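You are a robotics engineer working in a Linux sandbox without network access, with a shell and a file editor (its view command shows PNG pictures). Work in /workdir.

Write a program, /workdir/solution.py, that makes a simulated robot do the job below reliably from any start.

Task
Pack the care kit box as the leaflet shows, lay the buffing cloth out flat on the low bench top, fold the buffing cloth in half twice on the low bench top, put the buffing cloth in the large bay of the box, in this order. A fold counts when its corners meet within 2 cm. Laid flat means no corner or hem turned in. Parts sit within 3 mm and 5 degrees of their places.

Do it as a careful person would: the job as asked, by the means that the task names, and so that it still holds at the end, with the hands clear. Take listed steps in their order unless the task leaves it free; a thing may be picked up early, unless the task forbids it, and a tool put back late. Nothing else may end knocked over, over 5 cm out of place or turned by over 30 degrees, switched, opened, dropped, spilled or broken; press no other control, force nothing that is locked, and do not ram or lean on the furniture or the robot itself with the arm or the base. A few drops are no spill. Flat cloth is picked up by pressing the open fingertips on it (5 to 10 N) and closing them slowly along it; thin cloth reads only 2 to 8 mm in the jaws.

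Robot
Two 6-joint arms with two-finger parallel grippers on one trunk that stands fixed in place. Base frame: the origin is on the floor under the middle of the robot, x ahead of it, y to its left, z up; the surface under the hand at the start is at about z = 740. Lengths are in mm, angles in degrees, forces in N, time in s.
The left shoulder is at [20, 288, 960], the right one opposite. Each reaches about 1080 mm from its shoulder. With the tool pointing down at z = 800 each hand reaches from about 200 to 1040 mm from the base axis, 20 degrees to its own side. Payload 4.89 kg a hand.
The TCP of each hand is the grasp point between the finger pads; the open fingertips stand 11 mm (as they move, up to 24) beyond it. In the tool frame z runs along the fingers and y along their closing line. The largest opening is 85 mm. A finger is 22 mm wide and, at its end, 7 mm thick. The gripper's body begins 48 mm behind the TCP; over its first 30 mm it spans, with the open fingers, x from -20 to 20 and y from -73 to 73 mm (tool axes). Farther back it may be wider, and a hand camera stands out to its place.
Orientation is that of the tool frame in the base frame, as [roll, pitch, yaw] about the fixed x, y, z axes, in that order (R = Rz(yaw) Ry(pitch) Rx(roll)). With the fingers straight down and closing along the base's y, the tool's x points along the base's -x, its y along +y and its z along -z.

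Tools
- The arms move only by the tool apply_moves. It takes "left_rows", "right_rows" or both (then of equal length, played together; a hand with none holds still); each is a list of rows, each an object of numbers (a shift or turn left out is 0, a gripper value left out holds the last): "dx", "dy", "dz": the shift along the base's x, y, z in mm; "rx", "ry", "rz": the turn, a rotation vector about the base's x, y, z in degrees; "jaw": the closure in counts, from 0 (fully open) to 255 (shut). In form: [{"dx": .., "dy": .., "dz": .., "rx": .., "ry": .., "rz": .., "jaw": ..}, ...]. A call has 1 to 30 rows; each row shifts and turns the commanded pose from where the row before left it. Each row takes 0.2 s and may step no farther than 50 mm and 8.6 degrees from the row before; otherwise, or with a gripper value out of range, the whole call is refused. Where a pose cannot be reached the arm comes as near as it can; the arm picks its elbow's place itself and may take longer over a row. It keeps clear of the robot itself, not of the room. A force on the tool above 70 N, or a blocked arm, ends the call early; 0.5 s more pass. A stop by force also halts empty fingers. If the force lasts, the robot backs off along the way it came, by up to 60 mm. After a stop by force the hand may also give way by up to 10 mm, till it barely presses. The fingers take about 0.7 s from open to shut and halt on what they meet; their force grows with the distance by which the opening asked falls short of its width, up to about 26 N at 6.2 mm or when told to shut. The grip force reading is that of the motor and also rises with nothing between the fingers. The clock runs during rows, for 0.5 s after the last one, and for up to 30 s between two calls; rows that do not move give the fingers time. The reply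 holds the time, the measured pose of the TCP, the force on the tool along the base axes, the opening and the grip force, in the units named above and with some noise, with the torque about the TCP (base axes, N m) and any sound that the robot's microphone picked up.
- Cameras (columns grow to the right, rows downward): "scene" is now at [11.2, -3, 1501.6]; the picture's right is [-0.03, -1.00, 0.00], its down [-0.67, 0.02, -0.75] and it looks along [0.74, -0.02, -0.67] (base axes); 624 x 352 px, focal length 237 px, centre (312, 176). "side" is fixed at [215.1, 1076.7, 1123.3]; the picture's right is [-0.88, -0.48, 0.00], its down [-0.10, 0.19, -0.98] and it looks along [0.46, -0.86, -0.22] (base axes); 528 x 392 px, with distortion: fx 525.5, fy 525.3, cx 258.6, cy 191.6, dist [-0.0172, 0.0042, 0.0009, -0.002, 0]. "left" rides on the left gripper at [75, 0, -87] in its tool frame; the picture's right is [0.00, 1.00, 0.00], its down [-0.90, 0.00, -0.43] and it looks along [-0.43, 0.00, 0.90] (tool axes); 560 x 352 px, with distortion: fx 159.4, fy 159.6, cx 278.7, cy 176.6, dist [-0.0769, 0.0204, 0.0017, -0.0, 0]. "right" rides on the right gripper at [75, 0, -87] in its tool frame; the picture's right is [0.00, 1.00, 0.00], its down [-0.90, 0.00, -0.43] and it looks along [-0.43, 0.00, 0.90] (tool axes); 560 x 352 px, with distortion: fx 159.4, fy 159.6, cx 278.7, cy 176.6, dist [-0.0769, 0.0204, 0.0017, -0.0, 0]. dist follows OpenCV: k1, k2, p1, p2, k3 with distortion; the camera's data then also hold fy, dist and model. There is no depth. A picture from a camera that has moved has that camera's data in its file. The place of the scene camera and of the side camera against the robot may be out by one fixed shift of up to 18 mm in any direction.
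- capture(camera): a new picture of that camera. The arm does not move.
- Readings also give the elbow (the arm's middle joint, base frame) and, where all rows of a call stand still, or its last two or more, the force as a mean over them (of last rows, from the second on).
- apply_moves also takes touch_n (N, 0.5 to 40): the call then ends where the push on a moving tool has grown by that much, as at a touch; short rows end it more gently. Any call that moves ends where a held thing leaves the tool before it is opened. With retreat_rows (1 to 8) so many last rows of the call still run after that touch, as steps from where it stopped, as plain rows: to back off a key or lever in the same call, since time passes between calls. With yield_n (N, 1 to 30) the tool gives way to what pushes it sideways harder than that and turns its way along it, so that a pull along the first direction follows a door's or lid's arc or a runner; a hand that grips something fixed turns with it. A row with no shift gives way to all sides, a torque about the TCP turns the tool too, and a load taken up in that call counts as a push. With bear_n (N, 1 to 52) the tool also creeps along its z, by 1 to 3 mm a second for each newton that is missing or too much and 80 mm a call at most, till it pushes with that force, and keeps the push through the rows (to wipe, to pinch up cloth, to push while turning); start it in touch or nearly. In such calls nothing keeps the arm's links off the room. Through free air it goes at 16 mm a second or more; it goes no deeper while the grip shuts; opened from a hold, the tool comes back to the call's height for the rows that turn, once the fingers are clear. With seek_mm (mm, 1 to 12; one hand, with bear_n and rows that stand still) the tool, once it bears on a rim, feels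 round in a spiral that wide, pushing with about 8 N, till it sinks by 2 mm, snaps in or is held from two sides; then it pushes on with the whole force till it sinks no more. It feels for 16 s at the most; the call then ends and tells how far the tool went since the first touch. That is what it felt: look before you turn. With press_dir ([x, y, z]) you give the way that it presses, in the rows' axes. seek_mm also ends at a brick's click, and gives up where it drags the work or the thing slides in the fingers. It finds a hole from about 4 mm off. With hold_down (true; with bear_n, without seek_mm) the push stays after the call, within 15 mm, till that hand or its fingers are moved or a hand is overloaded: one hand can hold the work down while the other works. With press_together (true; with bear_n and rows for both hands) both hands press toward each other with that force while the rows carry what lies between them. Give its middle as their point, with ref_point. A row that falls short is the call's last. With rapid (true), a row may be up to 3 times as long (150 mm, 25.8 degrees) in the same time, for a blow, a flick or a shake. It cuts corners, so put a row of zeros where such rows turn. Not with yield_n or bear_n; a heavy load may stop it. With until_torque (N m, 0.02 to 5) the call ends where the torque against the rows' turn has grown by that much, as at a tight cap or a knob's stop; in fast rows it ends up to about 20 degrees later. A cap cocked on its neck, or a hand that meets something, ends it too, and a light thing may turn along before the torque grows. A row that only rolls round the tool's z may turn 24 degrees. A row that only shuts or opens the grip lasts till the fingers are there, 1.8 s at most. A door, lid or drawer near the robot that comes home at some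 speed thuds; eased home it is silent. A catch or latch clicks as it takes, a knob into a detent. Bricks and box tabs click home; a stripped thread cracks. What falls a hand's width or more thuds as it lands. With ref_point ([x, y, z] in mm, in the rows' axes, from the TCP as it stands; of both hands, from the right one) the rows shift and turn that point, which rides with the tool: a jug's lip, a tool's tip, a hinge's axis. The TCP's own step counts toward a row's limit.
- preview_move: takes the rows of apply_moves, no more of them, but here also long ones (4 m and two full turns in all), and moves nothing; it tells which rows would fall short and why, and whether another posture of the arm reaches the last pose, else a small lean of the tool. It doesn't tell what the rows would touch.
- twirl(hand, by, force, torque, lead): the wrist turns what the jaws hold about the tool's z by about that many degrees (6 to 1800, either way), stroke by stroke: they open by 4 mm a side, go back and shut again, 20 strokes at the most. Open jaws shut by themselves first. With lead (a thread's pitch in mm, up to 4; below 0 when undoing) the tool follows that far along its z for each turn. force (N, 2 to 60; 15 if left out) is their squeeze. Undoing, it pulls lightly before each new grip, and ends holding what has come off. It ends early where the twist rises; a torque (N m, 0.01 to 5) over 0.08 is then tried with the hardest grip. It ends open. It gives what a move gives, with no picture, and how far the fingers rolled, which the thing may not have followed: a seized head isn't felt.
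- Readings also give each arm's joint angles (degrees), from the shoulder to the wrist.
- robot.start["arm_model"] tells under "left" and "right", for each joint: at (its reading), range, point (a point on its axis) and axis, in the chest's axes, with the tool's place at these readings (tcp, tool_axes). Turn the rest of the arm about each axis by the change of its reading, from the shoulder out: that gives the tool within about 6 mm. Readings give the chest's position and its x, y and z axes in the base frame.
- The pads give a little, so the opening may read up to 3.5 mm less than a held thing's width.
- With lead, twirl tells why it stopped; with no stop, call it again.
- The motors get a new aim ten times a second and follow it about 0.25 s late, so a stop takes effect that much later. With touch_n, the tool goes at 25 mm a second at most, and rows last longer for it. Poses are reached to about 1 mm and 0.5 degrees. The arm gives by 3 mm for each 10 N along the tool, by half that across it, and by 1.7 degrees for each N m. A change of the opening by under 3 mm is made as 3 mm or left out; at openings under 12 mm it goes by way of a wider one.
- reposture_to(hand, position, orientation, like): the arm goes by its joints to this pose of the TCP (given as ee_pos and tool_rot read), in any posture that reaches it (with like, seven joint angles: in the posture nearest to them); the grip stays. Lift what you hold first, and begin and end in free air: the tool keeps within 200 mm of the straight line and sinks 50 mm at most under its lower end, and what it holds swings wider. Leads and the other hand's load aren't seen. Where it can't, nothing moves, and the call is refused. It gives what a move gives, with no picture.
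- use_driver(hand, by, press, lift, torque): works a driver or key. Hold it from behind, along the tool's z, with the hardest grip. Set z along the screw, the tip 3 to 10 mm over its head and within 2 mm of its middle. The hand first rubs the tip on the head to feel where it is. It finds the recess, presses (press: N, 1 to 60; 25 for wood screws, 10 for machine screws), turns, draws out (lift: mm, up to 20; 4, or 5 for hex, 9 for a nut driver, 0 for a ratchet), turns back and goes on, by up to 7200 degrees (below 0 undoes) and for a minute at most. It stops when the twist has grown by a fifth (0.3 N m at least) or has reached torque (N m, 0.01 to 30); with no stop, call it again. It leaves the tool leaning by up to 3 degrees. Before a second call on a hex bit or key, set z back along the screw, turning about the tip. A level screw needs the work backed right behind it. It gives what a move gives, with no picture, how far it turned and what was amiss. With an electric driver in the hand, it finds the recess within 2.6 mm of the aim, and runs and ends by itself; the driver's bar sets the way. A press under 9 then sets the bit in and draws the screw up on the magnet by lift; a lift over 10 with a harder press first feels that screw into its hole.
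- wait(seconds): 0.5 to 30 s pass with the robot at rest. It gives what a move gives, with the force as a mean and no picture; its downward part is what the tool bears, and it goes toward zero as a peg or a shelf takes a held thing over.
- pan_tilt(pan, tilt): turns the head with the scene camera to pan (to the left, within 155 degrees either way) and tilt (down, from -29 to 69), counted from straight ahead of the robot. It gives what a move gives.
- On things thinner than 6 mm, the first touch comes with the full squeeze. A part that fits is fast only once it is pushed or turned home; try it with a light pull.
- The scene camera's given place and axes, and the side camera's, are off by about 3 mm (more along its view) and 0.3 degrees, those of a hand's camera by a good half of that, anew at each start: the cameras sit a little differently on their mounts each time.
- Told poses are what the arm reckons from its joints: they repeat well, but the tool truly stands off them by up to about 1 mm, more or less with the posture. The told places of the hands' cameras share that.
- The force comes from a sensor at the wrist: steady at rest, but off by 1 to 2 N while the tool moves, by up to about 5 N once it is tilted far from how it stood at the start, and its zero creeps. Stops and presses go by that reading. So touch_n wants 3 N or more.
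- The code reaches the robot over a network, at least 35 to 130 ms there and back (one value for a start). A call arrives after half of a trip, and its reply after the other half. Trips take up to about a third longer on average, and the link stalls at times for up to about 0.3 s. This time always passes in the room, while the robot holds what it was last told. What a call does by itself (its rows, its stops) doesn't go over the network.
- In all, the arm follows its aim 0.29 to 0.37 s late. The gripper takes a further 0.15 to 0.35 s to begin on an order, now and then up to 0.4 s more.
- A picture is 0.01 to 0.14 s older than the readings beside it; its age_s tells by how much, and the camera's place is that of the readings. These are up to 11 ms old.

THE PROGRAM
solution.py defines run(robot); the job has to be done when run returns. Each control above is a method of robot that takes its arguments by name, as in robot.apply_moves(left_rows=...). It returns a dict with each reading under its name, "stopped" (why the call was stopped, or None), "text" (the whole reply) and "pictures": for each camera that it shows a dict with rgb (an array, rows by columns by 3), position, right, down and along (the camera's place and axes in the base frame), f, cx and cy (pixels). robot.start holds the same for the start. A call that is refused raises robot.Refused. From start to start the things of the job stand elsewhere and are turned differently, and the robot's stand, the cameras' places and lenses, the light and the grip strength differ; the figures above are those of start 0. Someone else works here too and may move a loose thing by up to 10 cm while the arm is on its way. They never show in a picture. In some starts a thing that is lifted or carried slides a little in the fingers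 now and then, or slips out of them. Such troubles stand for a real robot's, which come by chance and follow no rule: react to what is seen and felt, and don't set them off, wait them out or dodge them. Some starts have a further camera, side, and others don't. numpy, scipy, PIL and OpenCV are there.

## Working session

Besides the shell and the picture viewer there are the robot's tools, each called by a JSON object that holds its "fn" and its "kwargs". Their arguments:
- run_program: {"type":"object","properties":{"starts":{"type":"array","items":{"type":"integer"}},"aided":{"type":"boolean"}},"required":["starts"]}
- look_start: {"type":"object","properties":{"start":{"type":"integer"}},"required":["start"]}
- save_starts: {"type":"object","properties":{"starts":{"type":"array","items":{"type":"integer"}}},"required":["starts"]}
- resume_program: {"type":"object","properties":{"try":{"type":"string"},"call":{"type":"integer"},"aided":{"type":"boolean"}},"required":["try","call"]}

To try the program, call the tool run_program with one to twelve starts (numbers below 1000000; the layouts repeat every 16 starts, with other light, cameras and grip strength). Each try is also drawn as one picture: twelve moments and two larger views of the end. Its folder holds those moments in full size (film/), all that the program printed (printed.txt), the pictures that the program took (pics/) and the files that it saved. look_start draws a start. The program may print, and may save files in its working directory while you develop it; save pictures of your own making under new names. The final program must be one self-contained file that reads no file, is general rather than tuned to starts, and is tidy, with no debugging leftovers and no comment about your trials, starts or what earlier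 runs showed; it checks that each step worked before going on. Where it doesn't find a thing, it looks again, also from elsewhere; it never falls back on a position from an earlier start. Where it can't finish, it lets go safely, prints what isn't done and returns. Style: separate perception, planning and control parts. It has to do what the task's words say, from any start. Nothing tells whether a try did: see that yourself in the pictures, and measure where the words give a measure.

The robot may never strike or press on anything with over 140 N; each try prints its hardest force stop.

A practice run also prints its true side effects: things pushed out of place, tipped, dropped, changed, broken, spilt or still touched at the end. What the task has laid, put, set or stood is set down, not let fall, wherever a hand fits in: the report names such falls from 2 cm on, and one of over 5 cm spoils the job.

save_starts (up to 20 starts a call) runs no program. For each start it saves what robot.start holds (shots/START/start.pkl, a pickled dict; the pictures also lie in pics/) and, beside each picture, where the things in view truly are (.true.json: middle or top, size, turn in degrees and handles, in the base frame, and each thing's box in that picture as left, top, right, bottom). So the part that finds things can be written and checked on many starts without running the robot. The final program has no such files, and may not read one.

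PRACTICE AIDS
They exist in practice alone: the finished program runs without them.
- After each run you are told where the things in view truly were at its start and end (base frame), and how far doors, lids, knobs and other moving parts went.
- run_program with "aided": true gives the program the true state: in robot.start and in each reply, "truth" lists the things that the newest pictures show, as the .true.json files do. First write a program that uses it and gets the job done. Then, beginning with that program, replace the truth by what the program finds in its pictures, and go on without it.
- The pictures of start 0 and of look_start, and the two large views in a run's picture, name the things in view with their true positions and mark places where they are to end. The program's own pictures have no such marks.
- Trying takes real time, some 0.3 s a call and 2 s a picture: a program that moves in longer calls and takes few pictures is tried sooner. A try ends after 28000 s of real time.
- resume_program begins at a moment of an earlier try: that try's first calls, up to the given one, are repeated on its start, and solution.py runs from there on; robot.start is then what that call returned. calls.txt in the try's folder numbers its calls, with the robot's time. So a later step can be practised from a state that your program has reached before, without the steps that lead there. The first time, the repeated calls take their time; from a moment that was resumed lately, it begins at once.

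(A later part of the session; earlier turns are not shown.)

```bash
cd /workdir/dev; cat p32_plan.py p05_shapes.py
```

```text
# ======================================================================================
# Planning: where to look from, how to hold a part and where to set it down
# ======================================================================================
CLEAR_Z = 900.0         # a TCP this high passes over everything on the bench
APPROACH = 30.0         # the last stretch to and from a part runs along the fingers


def viewpoint(arm, now, eye, target, yaws=range(-180, 180, 30)):
    """A reachable tool pose that puts the hand's camera near eye, with target in the clear part of its picture."""
    outward, options = unit(at_height(eye - arm.base, 0)), []
    for drawn_in, lean, yaw in itertools.product((0, 25, 50, 90, 140), (0, 10, 20, 30), yaws):
        R, place = tool_down(eye, yaw, lean * outward).R, eye - drawn_in * outward
        p = place - R @ CAMERA
        p[2] = max(p[2], CLEAR_Z - 10 + 55 * abs(R[2, 1]))
        x, y, z = (target - p) @ R - CAMERA
        ahead, aside = math.degrees(math.atan2(-x, z)), math.degrees(math.atan2(y, z))
        cost = drawn_in / 15 + lean / 10 + ((ahead - 3) / 14) ** 2 + (aside / 45) ** 2
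        options.append((cost + norm(turn_of(R @ now.R.T)) / 70 + abs(yaw) / 200, Pose(p, R)))
    for _, pose in sorted(options, key=lambda option: option[0]):
        if arm.reaches(pose):
            return pose
    raise Failed("a place can't be looked at")


@dataclass(eq=False)
class Hold:
    """A way to hold a part."""
    tool: Pose          # in the part's frame
    width: float
    cost: float


def hold_at(point, pointing, closing, width, cost, inset=6.0):
    """The hold that has a point of the part between the pads, inset short of the fingertips."""
    R = frame_from(vec(*pointing), closing)
    return Hold(Pose(vec(*point) - (fingertip(width) - inset) * R[:, 2], R), width, cost)


def slanted(degrees):
    return math.sin(math.radians(degrees)), 0, -math.cos(math.radians(degrees))


GRIP_LEVELS = {BOTTLE: (46, 54), TIN: (32,), APPLICATOR: (43,), CORK: (39, 45)}     # above the foot, from above
UPEND_LEVELS = {BOTTLE: (46, 36), TIN: (22,), APPLICATOR: (44,), CORK: (30, 38, 24)}


def round_holds(part, slants, levels):
    """Holds across a round part, the fingers slanting from its axis."""
    holds = []
    for (number, slant), (rank, level) in itertools.product(enumerate(slants), enumerate(levels)):
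        z = level - part.height / 2
        radius = float(part.radius_at(z))
        insets = (6.0,) if abs(slant) < 45 else (radius - 3, radius - 7, radius - 9)
        holds += [hold_at((0, 0, z), slanted(slant), Y, 2 * radius, 0.3 * (number + rank + i), inset) for i, inset in enumerate(insets)]
    return holds


def top_holds(part, exact):
    """Holds on a standing part that leave its foot free; exact keeps to those that are good for fitting it in."""
    if part in WELLS:
        return round_holds(part, (0, 12, -12, 24, -24) if exact else (0, 12, -12, 24, -24, 36, -36), GRIP_LEVELS[part])
    offsets = (0, 14, -14) if exact else (0, 14, -14, 36, -36) + ((80, -80) if part is DIVIDER else ())
    slants = (0,) if exact else (0, 12, -12, 24, -24)
    depths = (18, 12, 8) if part is DIVIDER else (14, 9)
    return [hold_at((offset, 0, part.half[2] - depth + 6), slanted(slant), side * Y, part.size[1], abs(offset) / 30 + 0.4 * rank)
            for offset in offsets for slant in slants for rank, depth in enumerate(depths) for side in (1, -1)]


def flat_holds(part):
    """Holds near one end of a slab that lies on its side, across its height."""
    return [hold_at((offset, part.half[1] * up - up * depth, 0), (0, -up, 0), side * Z, part.height, abs(abs(offset) - 62) / 30 + 0.5 * rank, 0)
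            for offset in (62, -62, 80, -80, 40, -40) for rank, depth in enumerate((7.5, 6, 4.5)) for up in (1, -1) for side in (1, -1)]


def alike(part, pose):
    """The poses in which a part, turned about its z, fills the same room."""
    step = 10 if part in WELLS else 180 if part is DIVIDER else 360
    return [pose @ level_pose((0, 0, 0), spin) for spin in range(0, 360, step)]


def way_in(tool, height):
    """From over a place down to the tool pose there."""
    near = tool.backed(APPROACH)
    return [Pose(at_height(near.p, max(height, near.p[2])), tool.R), near, tool]


class Surroundings:
    """What a hand has to keep off near one place."""

    def __init__(self, scene, middle, part):
        self.ground, self.things = scene.obstacles(middle, without=part)

    def room(self, tool, opening, more=()):
        """The least gap between the gripper and a thing, or -1 if it comes too near the ground."""
        gaps = []
        for points in (self.ground, np.concatenate([self.things, *more])):
            local = tool.to_local(points)
            local = local[(local[:, 2] < 36) & (np.abs(local[:, 1]) < 85) & (local[:, 0] > -55) & (local[:, 0] < 110)]
            gaps.append(gripper_distance(local, opening).min(initial=12.0))
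        return float(gaps[1]) if gaps[0] > 0.8 else -1.0

    def is_open(self, tool, opening, own):
        """Whether the open gripper gets to a tool pose past everything, the part's own surface included."""
        near = tool.backed(APPROACH)
        poses = [tool.backed(d) for d in (0, 10, 20, 30)] + [near.raised(h) for h in (20, 40, 70)]
        return all(self.room(pose, opening, [own]) > 1.5 for pose in poses)


def awkwardness(tool):
    return angle_between(tool.R[:, 2], -Z) / 25 + abs(bearing(-tool.R[:, 0])) / 180


@dataclass
class Pick:
    hold: Hold
    tool: Pose
    opening: float
    goal: Pose = None       # where the part is to go


def picks(arm, scene, part, holds):
    """The reachable and free ways to take a part in one of these holds, the best first."""
    pose = scene.places[part]
    near, own = Surroundings(scene, pose.p, part), pose.to_world(part.skin)
    stances = alike(part, pose) if part in WELLS else [pose]
    options = [(hold.cost + awkwardness(tool), hold, tool) for hold in holds for tool in (s @ hold.tool for s in stances) if tool.R[2, 2] < -0.4]
    queue = [(cost, number, hold, tool, None) for number, (cost, hold, tool) in enumerate(options)]
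    heapq.heapify(queue)
    while queue:
        cost, number, hold, tool, opening = heapq.heappop(queue)
        if opening is None:
            if near.room(tool, hold.width) > 1.5 and arm.reaches(*way_in(tool, CLEAR_Z)):
                for spare in (20, 13, 8):
                    gap = min(near.room(tool, hold.width + spare), spare / 2)
                    if gap > 1.5:
                        heapq.heappush(queue, (cost + 12 / min(gap, 9), number + spare / 100, hold, tool, hold.width + spare))
        elif near.is_open(tool, opening, own):
            yield Pick(hold, tool, opening)


def placing(arm, scene, part, hold, goals, lifted=0.0):
    """The best of the goals (or a pose alike) to which the hand can bring a part in this hold, or None."""
    for goal in goals:
        near = Surroundings(scene, goal.p, part)
        stances = [s for s in alike(part, goal) if (s @ hold.tool).R[2, 2] < -0.3]
        for stance in sorted(stances, key=lambda s: placing_cost(s @ hold.tool, lifted)):
            tool = (stance @ hold.tool).raised(lifted)
            if near.room(tool, hold.width + 10) > 1.0 and arm.reaches(tool.raised(100), *way_in(tool, CLEAR_Z)):
                return stance
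    return None


def placing_cost(tool, into_rack):
    """Over the rack the fingers close across it, so that the camera looks along its wells."""
    return awkwardness(tool) + (3 * abs(tool.R[1, 1]) if into_rack else 0)


def free_spots(scene, part, rotations):
    """Poses with these rotations in which a part has room around it on the bare bench, the handiest first."""
    handy = vec(scene.front + 70, -110, BENCH_Z)
    ground, things = scene.obstacles(handy, without=part, reach=450)
    taken = spatial.cKDTree(np.concatenate([ground[ground[:, 2] > BENCH_Z + 1], things])[:, :2])
    options = []
    for R in rotations:
        outline = part.skin[::25] @ R.T
        for spot in bench_grid(((scene.front + 30, -520), (scene.front + 290, 60)), 20).reshape(-1, 3):
            gap = min(taken.query((spot + outline)[:, :2])[0].min(), spot[0] + outline[:, 0].min() - scene.front + 15)
            if gap > 25:
                options.append((norm(spot - handy) + 4 * max(60 - gap, 0), Pose(spot - lowest_z(part, np.zeros(3), R) * Z, R)))
    return [pose for _, pose in sorted(options, key=lambda option: option[0])[:8]]


def standing_spots(scene, part):
    return free_spots(scene, part, [np.eye(3)] if part in WELLS else [turn(yaw * Z) for yaw in (90, 45, 135, 0)])


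def plan_move(arm, scene, part, may_fit):
    """The next thing to do with a part, as ("fit" | "set" | "hand over", Pick): fit it in if it stands level,
    else stand it up in a free spot, else lay it there in a way from which it can be stood up."""
    tilt, plans = tilt_of(scene.places[part]), []
    if may_fit and tilt < 3.5:
        plans.append(("fit", top_holds(part, True), lambda: [scene.seat(part)], 8.0))
    if tilt < 50:
        plans.append(("set", top_holds(part, False), lambda: standing_spots(scene, part), 0.0))
    elif part in WELLS:
        lying = [turn(yaw * Z) @ turn(90 * Y) for yaw in (0, 180)]
        plans.append(("set", round_holds(part, (-60, -68), UPEND_LEVELS[part]), lambda: standing_spots(scene, part), 0.0))
        plans.append(("set", round_holds(part, (90, -90, 75, -75, 105, -105, 120, 60), UPEND_LEVELS[part]), lambda: free_spots(scene, part, lying), 0.0))
    else:
        plans.append(("hand over", flat_holds(part), None, 0.0))
    for kind, holds, find_goals, lifted in plans:
        goals, tried = find_goals and find_goals(), {}
        for pick in picks(arm, scene, part, holds):
            if kind == "hand over":
                return kind, pick
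            if pick.hold not in tried:
                tried[pick.hold] = placing(arm, scene, part, pick.hold, goals, lifted)
            pick.goal = tried[pick.hold]
            if pick.goal is not None:
                return kind, pick
    raise Failed(f"there is no way to take hold of the {part.name}")


def plan_handover(scene, part, hold):
    """The part's pose in the air between the hands, and the left hand's hold on it. The hands meet in a V."""
    right = tool_down((scene.front + 130, -110, 845), 0, 45 * Y)
    pose = right @ hold.tool.inverse()
    top = 1 if pose.R[1, 2] > 0 else -1
    offset = -math.copysign(min(120 - abs(hold.tool.p[0]), 60), hold.tool.p[0])
    closing = pose.R.T @ tool_down(pose.p, 0, -45 * Y).R[:, 1]
    return pose, hold_at((offset, 0, top * (part.half[2] - 10)), (0, 0, -top), closing, part.size[1], 0)


def box_goal(scene, y):
    """The box near the front edge, its small bay toward the robot."""
    return level_pose((scene.front + 160, y, BENCH_Z + BOX.half[2]), 90)


def is_at_work(scene, y, leeway=1.0):
    box = scene.places[BOX]
    return norm(box.p - box_goal(scene, y).p) < 15 * leeway and abs(wrap(bearing(box.R[:, 0]) - 90)) < 4 * leeway


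def plan_box_drag(arm, scene, goal):
    """Tool poses that take the box by a wall and slide it to the goal, turning it where the bench is free."""
    box = scene.places[BOX]
    yaw, swing = bearing(box.R[:, 0]), wrap(bearing(goal.R[:, 0]) - bearing(box.R[:, 0]))
    path = [box]
    if abs(swing) > 12:
        spot = vec(scene.front + 170, 270, box.p[2])
        path += [level_pose(spot, yaw + share * swing) for share in np.linspace(0, 1, 2 + int(abs(swing) / 25))]
    path.append(goal)
    wall, depth = (BOX.half[:2] + vec(*BOX.bay) / 2) / 2, BOX.half[2] + 4
    grips = [((side * wall[0], 0, depth), yaw) for side in (1, -1) for yaw in (90, -90)]
    grips += [((0, side * wall[1], depth), yaw) for side in ((-1,) if scene.packed else (-1, 1)) for yaw in (0, 180)]
    options = []
    for point, yaw in grips:
        tools = [pose @ tool_down(point, yaw) for pose in path]
        joints = [arm.solve(tool) for tool in [tools[0].raised(70), *tools, tools[-1].raised(70)]]
        if all(j is not None for j in joints) and np.abs(np.diff([j[5] for j in joints])).max() < 90:
            pull = unit(path[1].p - box.p) @ unit(at_height(tools[0].p - box.p, 0))
            options.append((max(abs(j[5]) for j in joints) / 180 - pull, tools))
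    if not options:
        raise Failed("the box can't be reached")
    return min(options, key=lambda option: option[0])[1]


# ======================================================================================
# The things of the job: their shapes and colours, about their middles, z up
# ======================================================================================
BENCH_Z = 740.0


def block_distance(points, half):
    q = np.abs(points) - half
    return np.linalg.norm(np.maximum(q, 0), axis=-1) + np.minimum(q.max(axis=-1), 0)


def spaced(low, high, step):
    """The middles of equal pieces, about step long, of a range."""
    count = max(round((high - low) / step), 1)
    return low + (np.arange(count) + 0.5) * (high - low) / count


def line_pieces(a, b, step=9.0):
    """A straight edge cut into pieces of three points each."""
    shares = spaced(0, 1, step / norm(b - a))
    return a + (shares[:, None] + vec(-1, 0, 1) / (3 * len(shares)))[..., None] * (b - a)


def ring_pieces(centre, radius):
    angles = spaced(0, 2 * np.pi, min(6 / radius, 0.5))
    angles = angles[:, None] + vec(-1, 0, 1) * 2 * np.pi / (3 * len(angles))
    return centre + radius * np.stack([np.cos(angles), np.sin(angles), 0 * angles], axis=-1)


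def outline_pieces(half, z):
    corners = [vec(sx * half[0], sy * half[1], z) for sx, sy in ((1, 1), (-1, 1), (-1, -1), (1, -1))]
    return [line_pieces(a + 2 * unit(b - a), b - 2 * unit(b - a)) for a, b in zip(corners, np.roll(corners, 1, axis=0))]


class Shape:
    """A solid with points all over its surface (skin), their normals and the names of their colours."""
    GRAIN = 4.0

    def __init__(self, name, size, patches):
        self.name, self.size = name, vec(*size)
        self.skin, self.normals, self.colours = (np.array(column) for column in zip(*patches))
        self.height = self.size[2]


class Slab(Shape):
    """A block, perhaps with a bay (size) or round wells (x, radius) sunk into its top."""

    def __init__(self, name, size, colour, depth=0.0, bay=None, wells=(), lining=None):
        self.half, self.depth, self.bay, self.wells = vec(*size) / 2, depth, bay, wells
        patches = []
        for axis, sign in itertools.product(range(3), (1, -1)):
            spans = [[sign * h] if i == axis else spaced(-h, h, self.GRAIN) for i, h in enumerate(self.half)]
            points = np.array(list(itertools.product(*spans)))
            open_top = self.hollow_distance(points) < 0
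            patches += [(p, sign * np.eye(3)[axis], lining if hollow else colour) for p, hollow in zip(points, open_top)]
        super().__init__(name, size, patches)
        top = self.half[2]
        pieces = outline_pieces(self.half, top) + outline_pieces(self.half, -top)
        pieces += [ring_pieces(vec(x, 0, top), radius) for x, radius in wells]
        if bay:
            pieces += outline_pieces(vec(*bay) / 2, top)
        else:
            corners = [self.half * vec(sx, sy, 0) for sx in (1, -1) for sy in (1, -1)]
            pieces += [line_pieces(c - 0.85 * top * Z, c + 0.85 * top * Z) for c in corners]
        self.pieces = np.concatenate(pieces)

    def hollow_distance(self, points):
        sideways = np.full(points.shape[:-1], np.inf)
        if self.bay:
            sideways = block_distance(points[..., :2], vec(*self.bay) / 2)
        for x, radius in self.wells:
            sideways = np.minimum(sideways, np.hypot(points[..., 0] - x, points[..., 1]) - radius)
        return np.maximum(sideways, self.half[2] - self.depth - points[..., 2])

    def distance(self, points):
        return np.maximum(block_distance(points, self.half), -self.hollow_distance(points))

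    def edges(self, eye):
        return self.pieces


class Turned(Shape):
    """A round part, given from its foot up by bands: (height at the band's top, radius there, colour)."""

    def __init__(self, name, bands, lid):
        height = bands[-1][0]
        self.levels = vec(0, *[band[0] for band in bands]) - height / 2
        self.radii = vec(bands[0][1], *[band[1] for band in bands])
        self.radius = self.radii.max()
        colours = [band[2] for band in bands]
        around = lambda radius: [heading(a) for a in spaced(0, 360, math.degrees(self.GRAIN / radius))]
        patches = []
        for z in spaced(-height / 2, height / 2, self.GRAIN / 2):
            band, radius = np.searchsorted(self.levels, z) - 1, self.radius_at(z)
            slope = np.diff(self.radii)[band] / np.diff(self.levels)[band]
            patches += [(radius * d + z * Z, unit(d - slope * Z), colours[band]) for d in around(radius)]
        for end, sign, colour in ((0, -1, colours[0]), (-1, 1, lid)):
            for radius in spaced(0, self.radii[end], self.GRAIN / 2):
                patches += [(radius * d + self.levels[end] * Z, sign * Z, colour) for d in around(radius)]
        super().__init__(name, (2 * self.radius, 2 * self.radius, height), patches)
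        marked = [i for i, pair in enumerate(zip([None] + colours, colours + [None])) if pair[0] != pair[1]]
        self.rings = np.concatenate([ring_pieces(self.levels[i] * Z, self.radii[i]) for i in marked])

    def radius_at(self, z):
        return np.interp(z, self.levels, self.radii)

    def distance(self, points):
        z = points[..., 2]
        return np.maximum(np.hypot(points[..., 0], points[..., 1]) - self.radius_at(z), np.abs(z) - self.height / 2)

    def edges(self, eye):
        """The rings between its colours, and its outline as seen from the eye."""
        pieces = [self.rings]
        for (z0, z1), (r0, r1) in zip(itertools.pairwise(self.levels), itertools.pairwise(self.radii)):
            cosine = (r0 + (r1 - r0) * (eye[2] - z0) / (z1 - z0)) / max(norm(eye[:2]), 1e-6)
            if abs(cosine) < 0.9 and z1 - z0 > 4:
                for side in (1, -1):
                    d = heading(bearing(eye) + side * math.degrees(math.acos(cosine)))
                    pieces.append(line_pieces(r0 * d + z0 * Z, r1 * d + z1 * Z, 6))
        return np.concatenate(pieces)


BOTTLE = Turned("bottle", [(18, 18, "amber"), (20.7, 18, "green"), (48.8, 18, "white"), (57, 18, "green"),
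                           (61.5, 18, "amber"), (74.5, 9.6, "amber"), (90, 9.6, "black")], "black")
TIN = Turned("tin", [(7.8, 20, "metal"), (10, 20, "yellow"), (26.5, 20, "white"), (31.7, 20, "yellow"),
                     (40, 20, "metal")], "lid")
APPLICATOR = Turned("applicator", [(8.5, 16, "white"), (17.5, 16, "beech"), (24.5, 8, "beech"), (29.5, 8, "beech"),
                                   (37, 13, "beech"), (51, 13, "beech"), (54, 10, "beech")], "beech")
CORK = Turned("cork", [(6, 13, "tan"), (49, 13, "red"), (55, 13, "tan")], "tan")
WELLS = {BOTTLE: -68.5, TIN: -18.3, APPLICATOR: 29.8, CORK: 72.3}       # along the rack, in the leaflet's order
RACK_BRIDGE = 8.0                                                        # where its top is solid near its middle
PLAY = 0.5
RACK = Slab("rack", (189, 52, 36), "walnut", 14, wells=[(x, part.radius + PLAY) for part, x in WELLS.items()], lining="well")
DIVIDER = Slab("divider", (197, 8, 26), "cherry")
BOX = Slab("box", (208, 270, 32), "birch", 26, bay=(190, 252), lining="birch")
BOARD = Slab("job board", (220, 310, 9), "slate")
HOLDER = Slab("holder", (15, 29, 11), "birch")
HOLDERS = (vec(-59.5, 125, 10), vec(59.5, 125, 10))                      # on the board
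PARTS = (DIVIDER, RACK, *WELLS)
SLOTS_Y, SMALL_BAY_Y, LARGE_BAY_Y = 68.0, 99.0, -31.0                   # along the box
CAMERA = vec(75, 0, -87)                                                 # in the tool frame


def fingertip(opening):
    """How far the fingertips stand beyond the TCP."""
    return float(np.interp(opening, (0, 20, 40, 56, 65, 85), (24, 23.8, 22.4, 19.7, 17.5, 11)))


def gripper_distance(points, opening, with_camera=True):
    """Distance of points (tool frame) from the gripper."""
    x, y, z = np.abs(points[..., 0]), np.abs(points[..., 1]), points[..., 2]
    tip, pad = fingertip(opening), opening / 2
    outer = np.interp(z, (-62, tip - 46, tip - 38, tip - 7, tip - 5), (62 + opening / 8, pad + 31, pad + 13, pad + 13, pad + 7))
    inner = np.interp(z, (-49, -48, tip - 45), (-50, max(pad - 14, 0), pad))
    thick = np.interp(z, (-95, -75, tip - 58, tip - 50, tip - 37), (40, 22, 20, 14, 11))
    distance = np.max([x - thick, 0.8 * (y - outer), inner - y, z - tip], axis=0)
    if with_camera:
        distance = np.minimum(distance, block_distance(points - vec(62, 0, -103), vec(36, 24, 24)))
    return distance
```

```bash
cd /workdir; grep -H -E '^find open (0\.[7-9]|1)' runs/03[4-9]*/log.txt | sed -E 's/runs.//; s/.log.txt//; s/ \[[^T]*TRUE/ TRUE/' | cut -c1-190
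```

```text
034_start0:find open 0.97 uneven 14.2 TRUE [658 59 741] [930 41 741] [943 -221 741] [648 -223 741] top 758 open 0.96 (0.8s)
034_start0:find open 1.00 uneven 6.9 TRUE [910 92 749] [624 83 748] [617 -205 746] [914 -200 745] top 749 open 0.99 (0.5s)
035_start0:find open 0.91 uneven 12.7 TRUE [991 17 741] [916 -245 747] [651 -155 746] [742 124 741] top 754 open 0.89 (0.5s)
035_start0:find open 0.98 uneven 8.0 TRUE [637 85 741] [633 -201 743] [928 -195 741] [929 88 743] top 750 open 0.96 (0.5s)
035_start11:find open 0.77 uneven 52.7 TRUE [747 124 741] [667 -149 741] [920 -231 757] [857 17 747] top 758 open 0.76 (0.5s)
035_start15:find open 0.91 uneven 18.7 TRUE [1020 39 741] [953 -218 741] [690 -158 744] [774 102 750] top 764 open 0.89 (0.9s)
035_start7:find open 0.95 uneven 15.5 TRUE [918 -216 747] [910 58 741] [621 65 741] [647 -227 741] top 756 open 0.92 (0.6s)
035_start7:find open 1.01 uneven 3.7 TRUE [633 -212 741] [633 83 742] [926 89 743] [928 -200 741] top 746 open 0.98 (0.5s)
036_start1:find open 0.76 uneven 29.2 TRUE [660 -226 741] [677 5 741] [957 28 747] [888 -213 751] top 767 open 0.75 (0.5s)
036_start1:find open 0.77 uneven 29.1 TRUE [660 -226 741] [677 5 741] [957 28 747] [888 -213 751] top 767 open 0.75 (0.5s)
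036_start11:find open 0.74 uneven 70.6 TRUE [770 144 741] [666 -123 751] [917 -244 747] [828 23 744] top 754 open 0.74 (0.5s)
036_start11:find open 0.98 uneven 5.3 TRUE [928 89 744] [928 -193 745] [635 -211 741] [637 80 745] top 755 open 0.97 (0.6s)
036_start15:find open 0.79 uneven 28.5 TRUE [999 18 747] [967 -202 752] [722 -241 743] [715 53 741] top 766 open 0.77 (0.7s)
036_start15:find open 0.97 uneven 7.4 TRUE [687 90 744] [684 -200 741] [977 -197 751] [960 87 755] top 756 open 0.95 (1.0s)
036_start6:find open 0.77 uneven 56.8 TRUE [914 -239 750] [656 -123 747] [766 145 745] [833 32 741] top 756 open 0.76 (0.6s)
036_start6:find open 1.00 uneven 3.6 TRUE [634 -216 741] [928 -197 741] [918 89 742] [626 77 741] top 752 open 0.98 (0.6s)
039_start1:find open 0.75 uneven 37.8 TRUE [725 77 741] [892 7 743] [921 -231 754] [655 -136 748] top 763 open 0.74 (0.6s)
039_start1:find open 0.90 uneven 17.4 TRUE [932 46 747] [645 37 742] [635 -188 741] [928 -184 742] top 755 open 0.89 (0.6s)
039_start1:find open 0.91 uneven 16.3 TRUE [634 54 741] [928 49 741] [930 -181 745] [636 -178 745] top 748 open 0.88 (0.4s)
039_start1:find open 0.92 uneven 15.1 TRUE [932 47 747] [638 45 742] [634 -189 741] [929 -186 742] top 748 open 0.92 (0.5s)
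039_start1:find open 0.92 uneven 15.5 TRUE [633 53 741] [929 47 741] [930 -185 744] [636 -182 744] top 748 open 0.90 (0.4s)
039_start10:find open 1.00 uneven 4.7 TRUE [929 88 742] [636 78 745] [635 -205 748] [925 -196 742] top 752 open 0.98 (0.6s)
039_start2:find open 0.89 uneven 22.1 TRUE [902 26 742] [630 37 742] [635 -199 741] [928 -171 741] top 755 open 0.87 (0.6s)
039_start2:find open 0.91 uneven 16.0 TRUE [634 47 741] [927 48 741] [929 -186 746] [635 -181 741] top 751 open 0.91 (0.4s)
039_start2:find open 0.92 uneven 16.1 TRUE [927 46 749] [635 47 742] [633 -191 741] [928 -184 741] top 750 open 0.89 (0.4s)
039_start2:find open 0.92 uneven 15.2 TRUE [633 49 741] [927 50 741] [929 -187 745] [634 -181 741] top 749 open 0.91 (0.4s)
```

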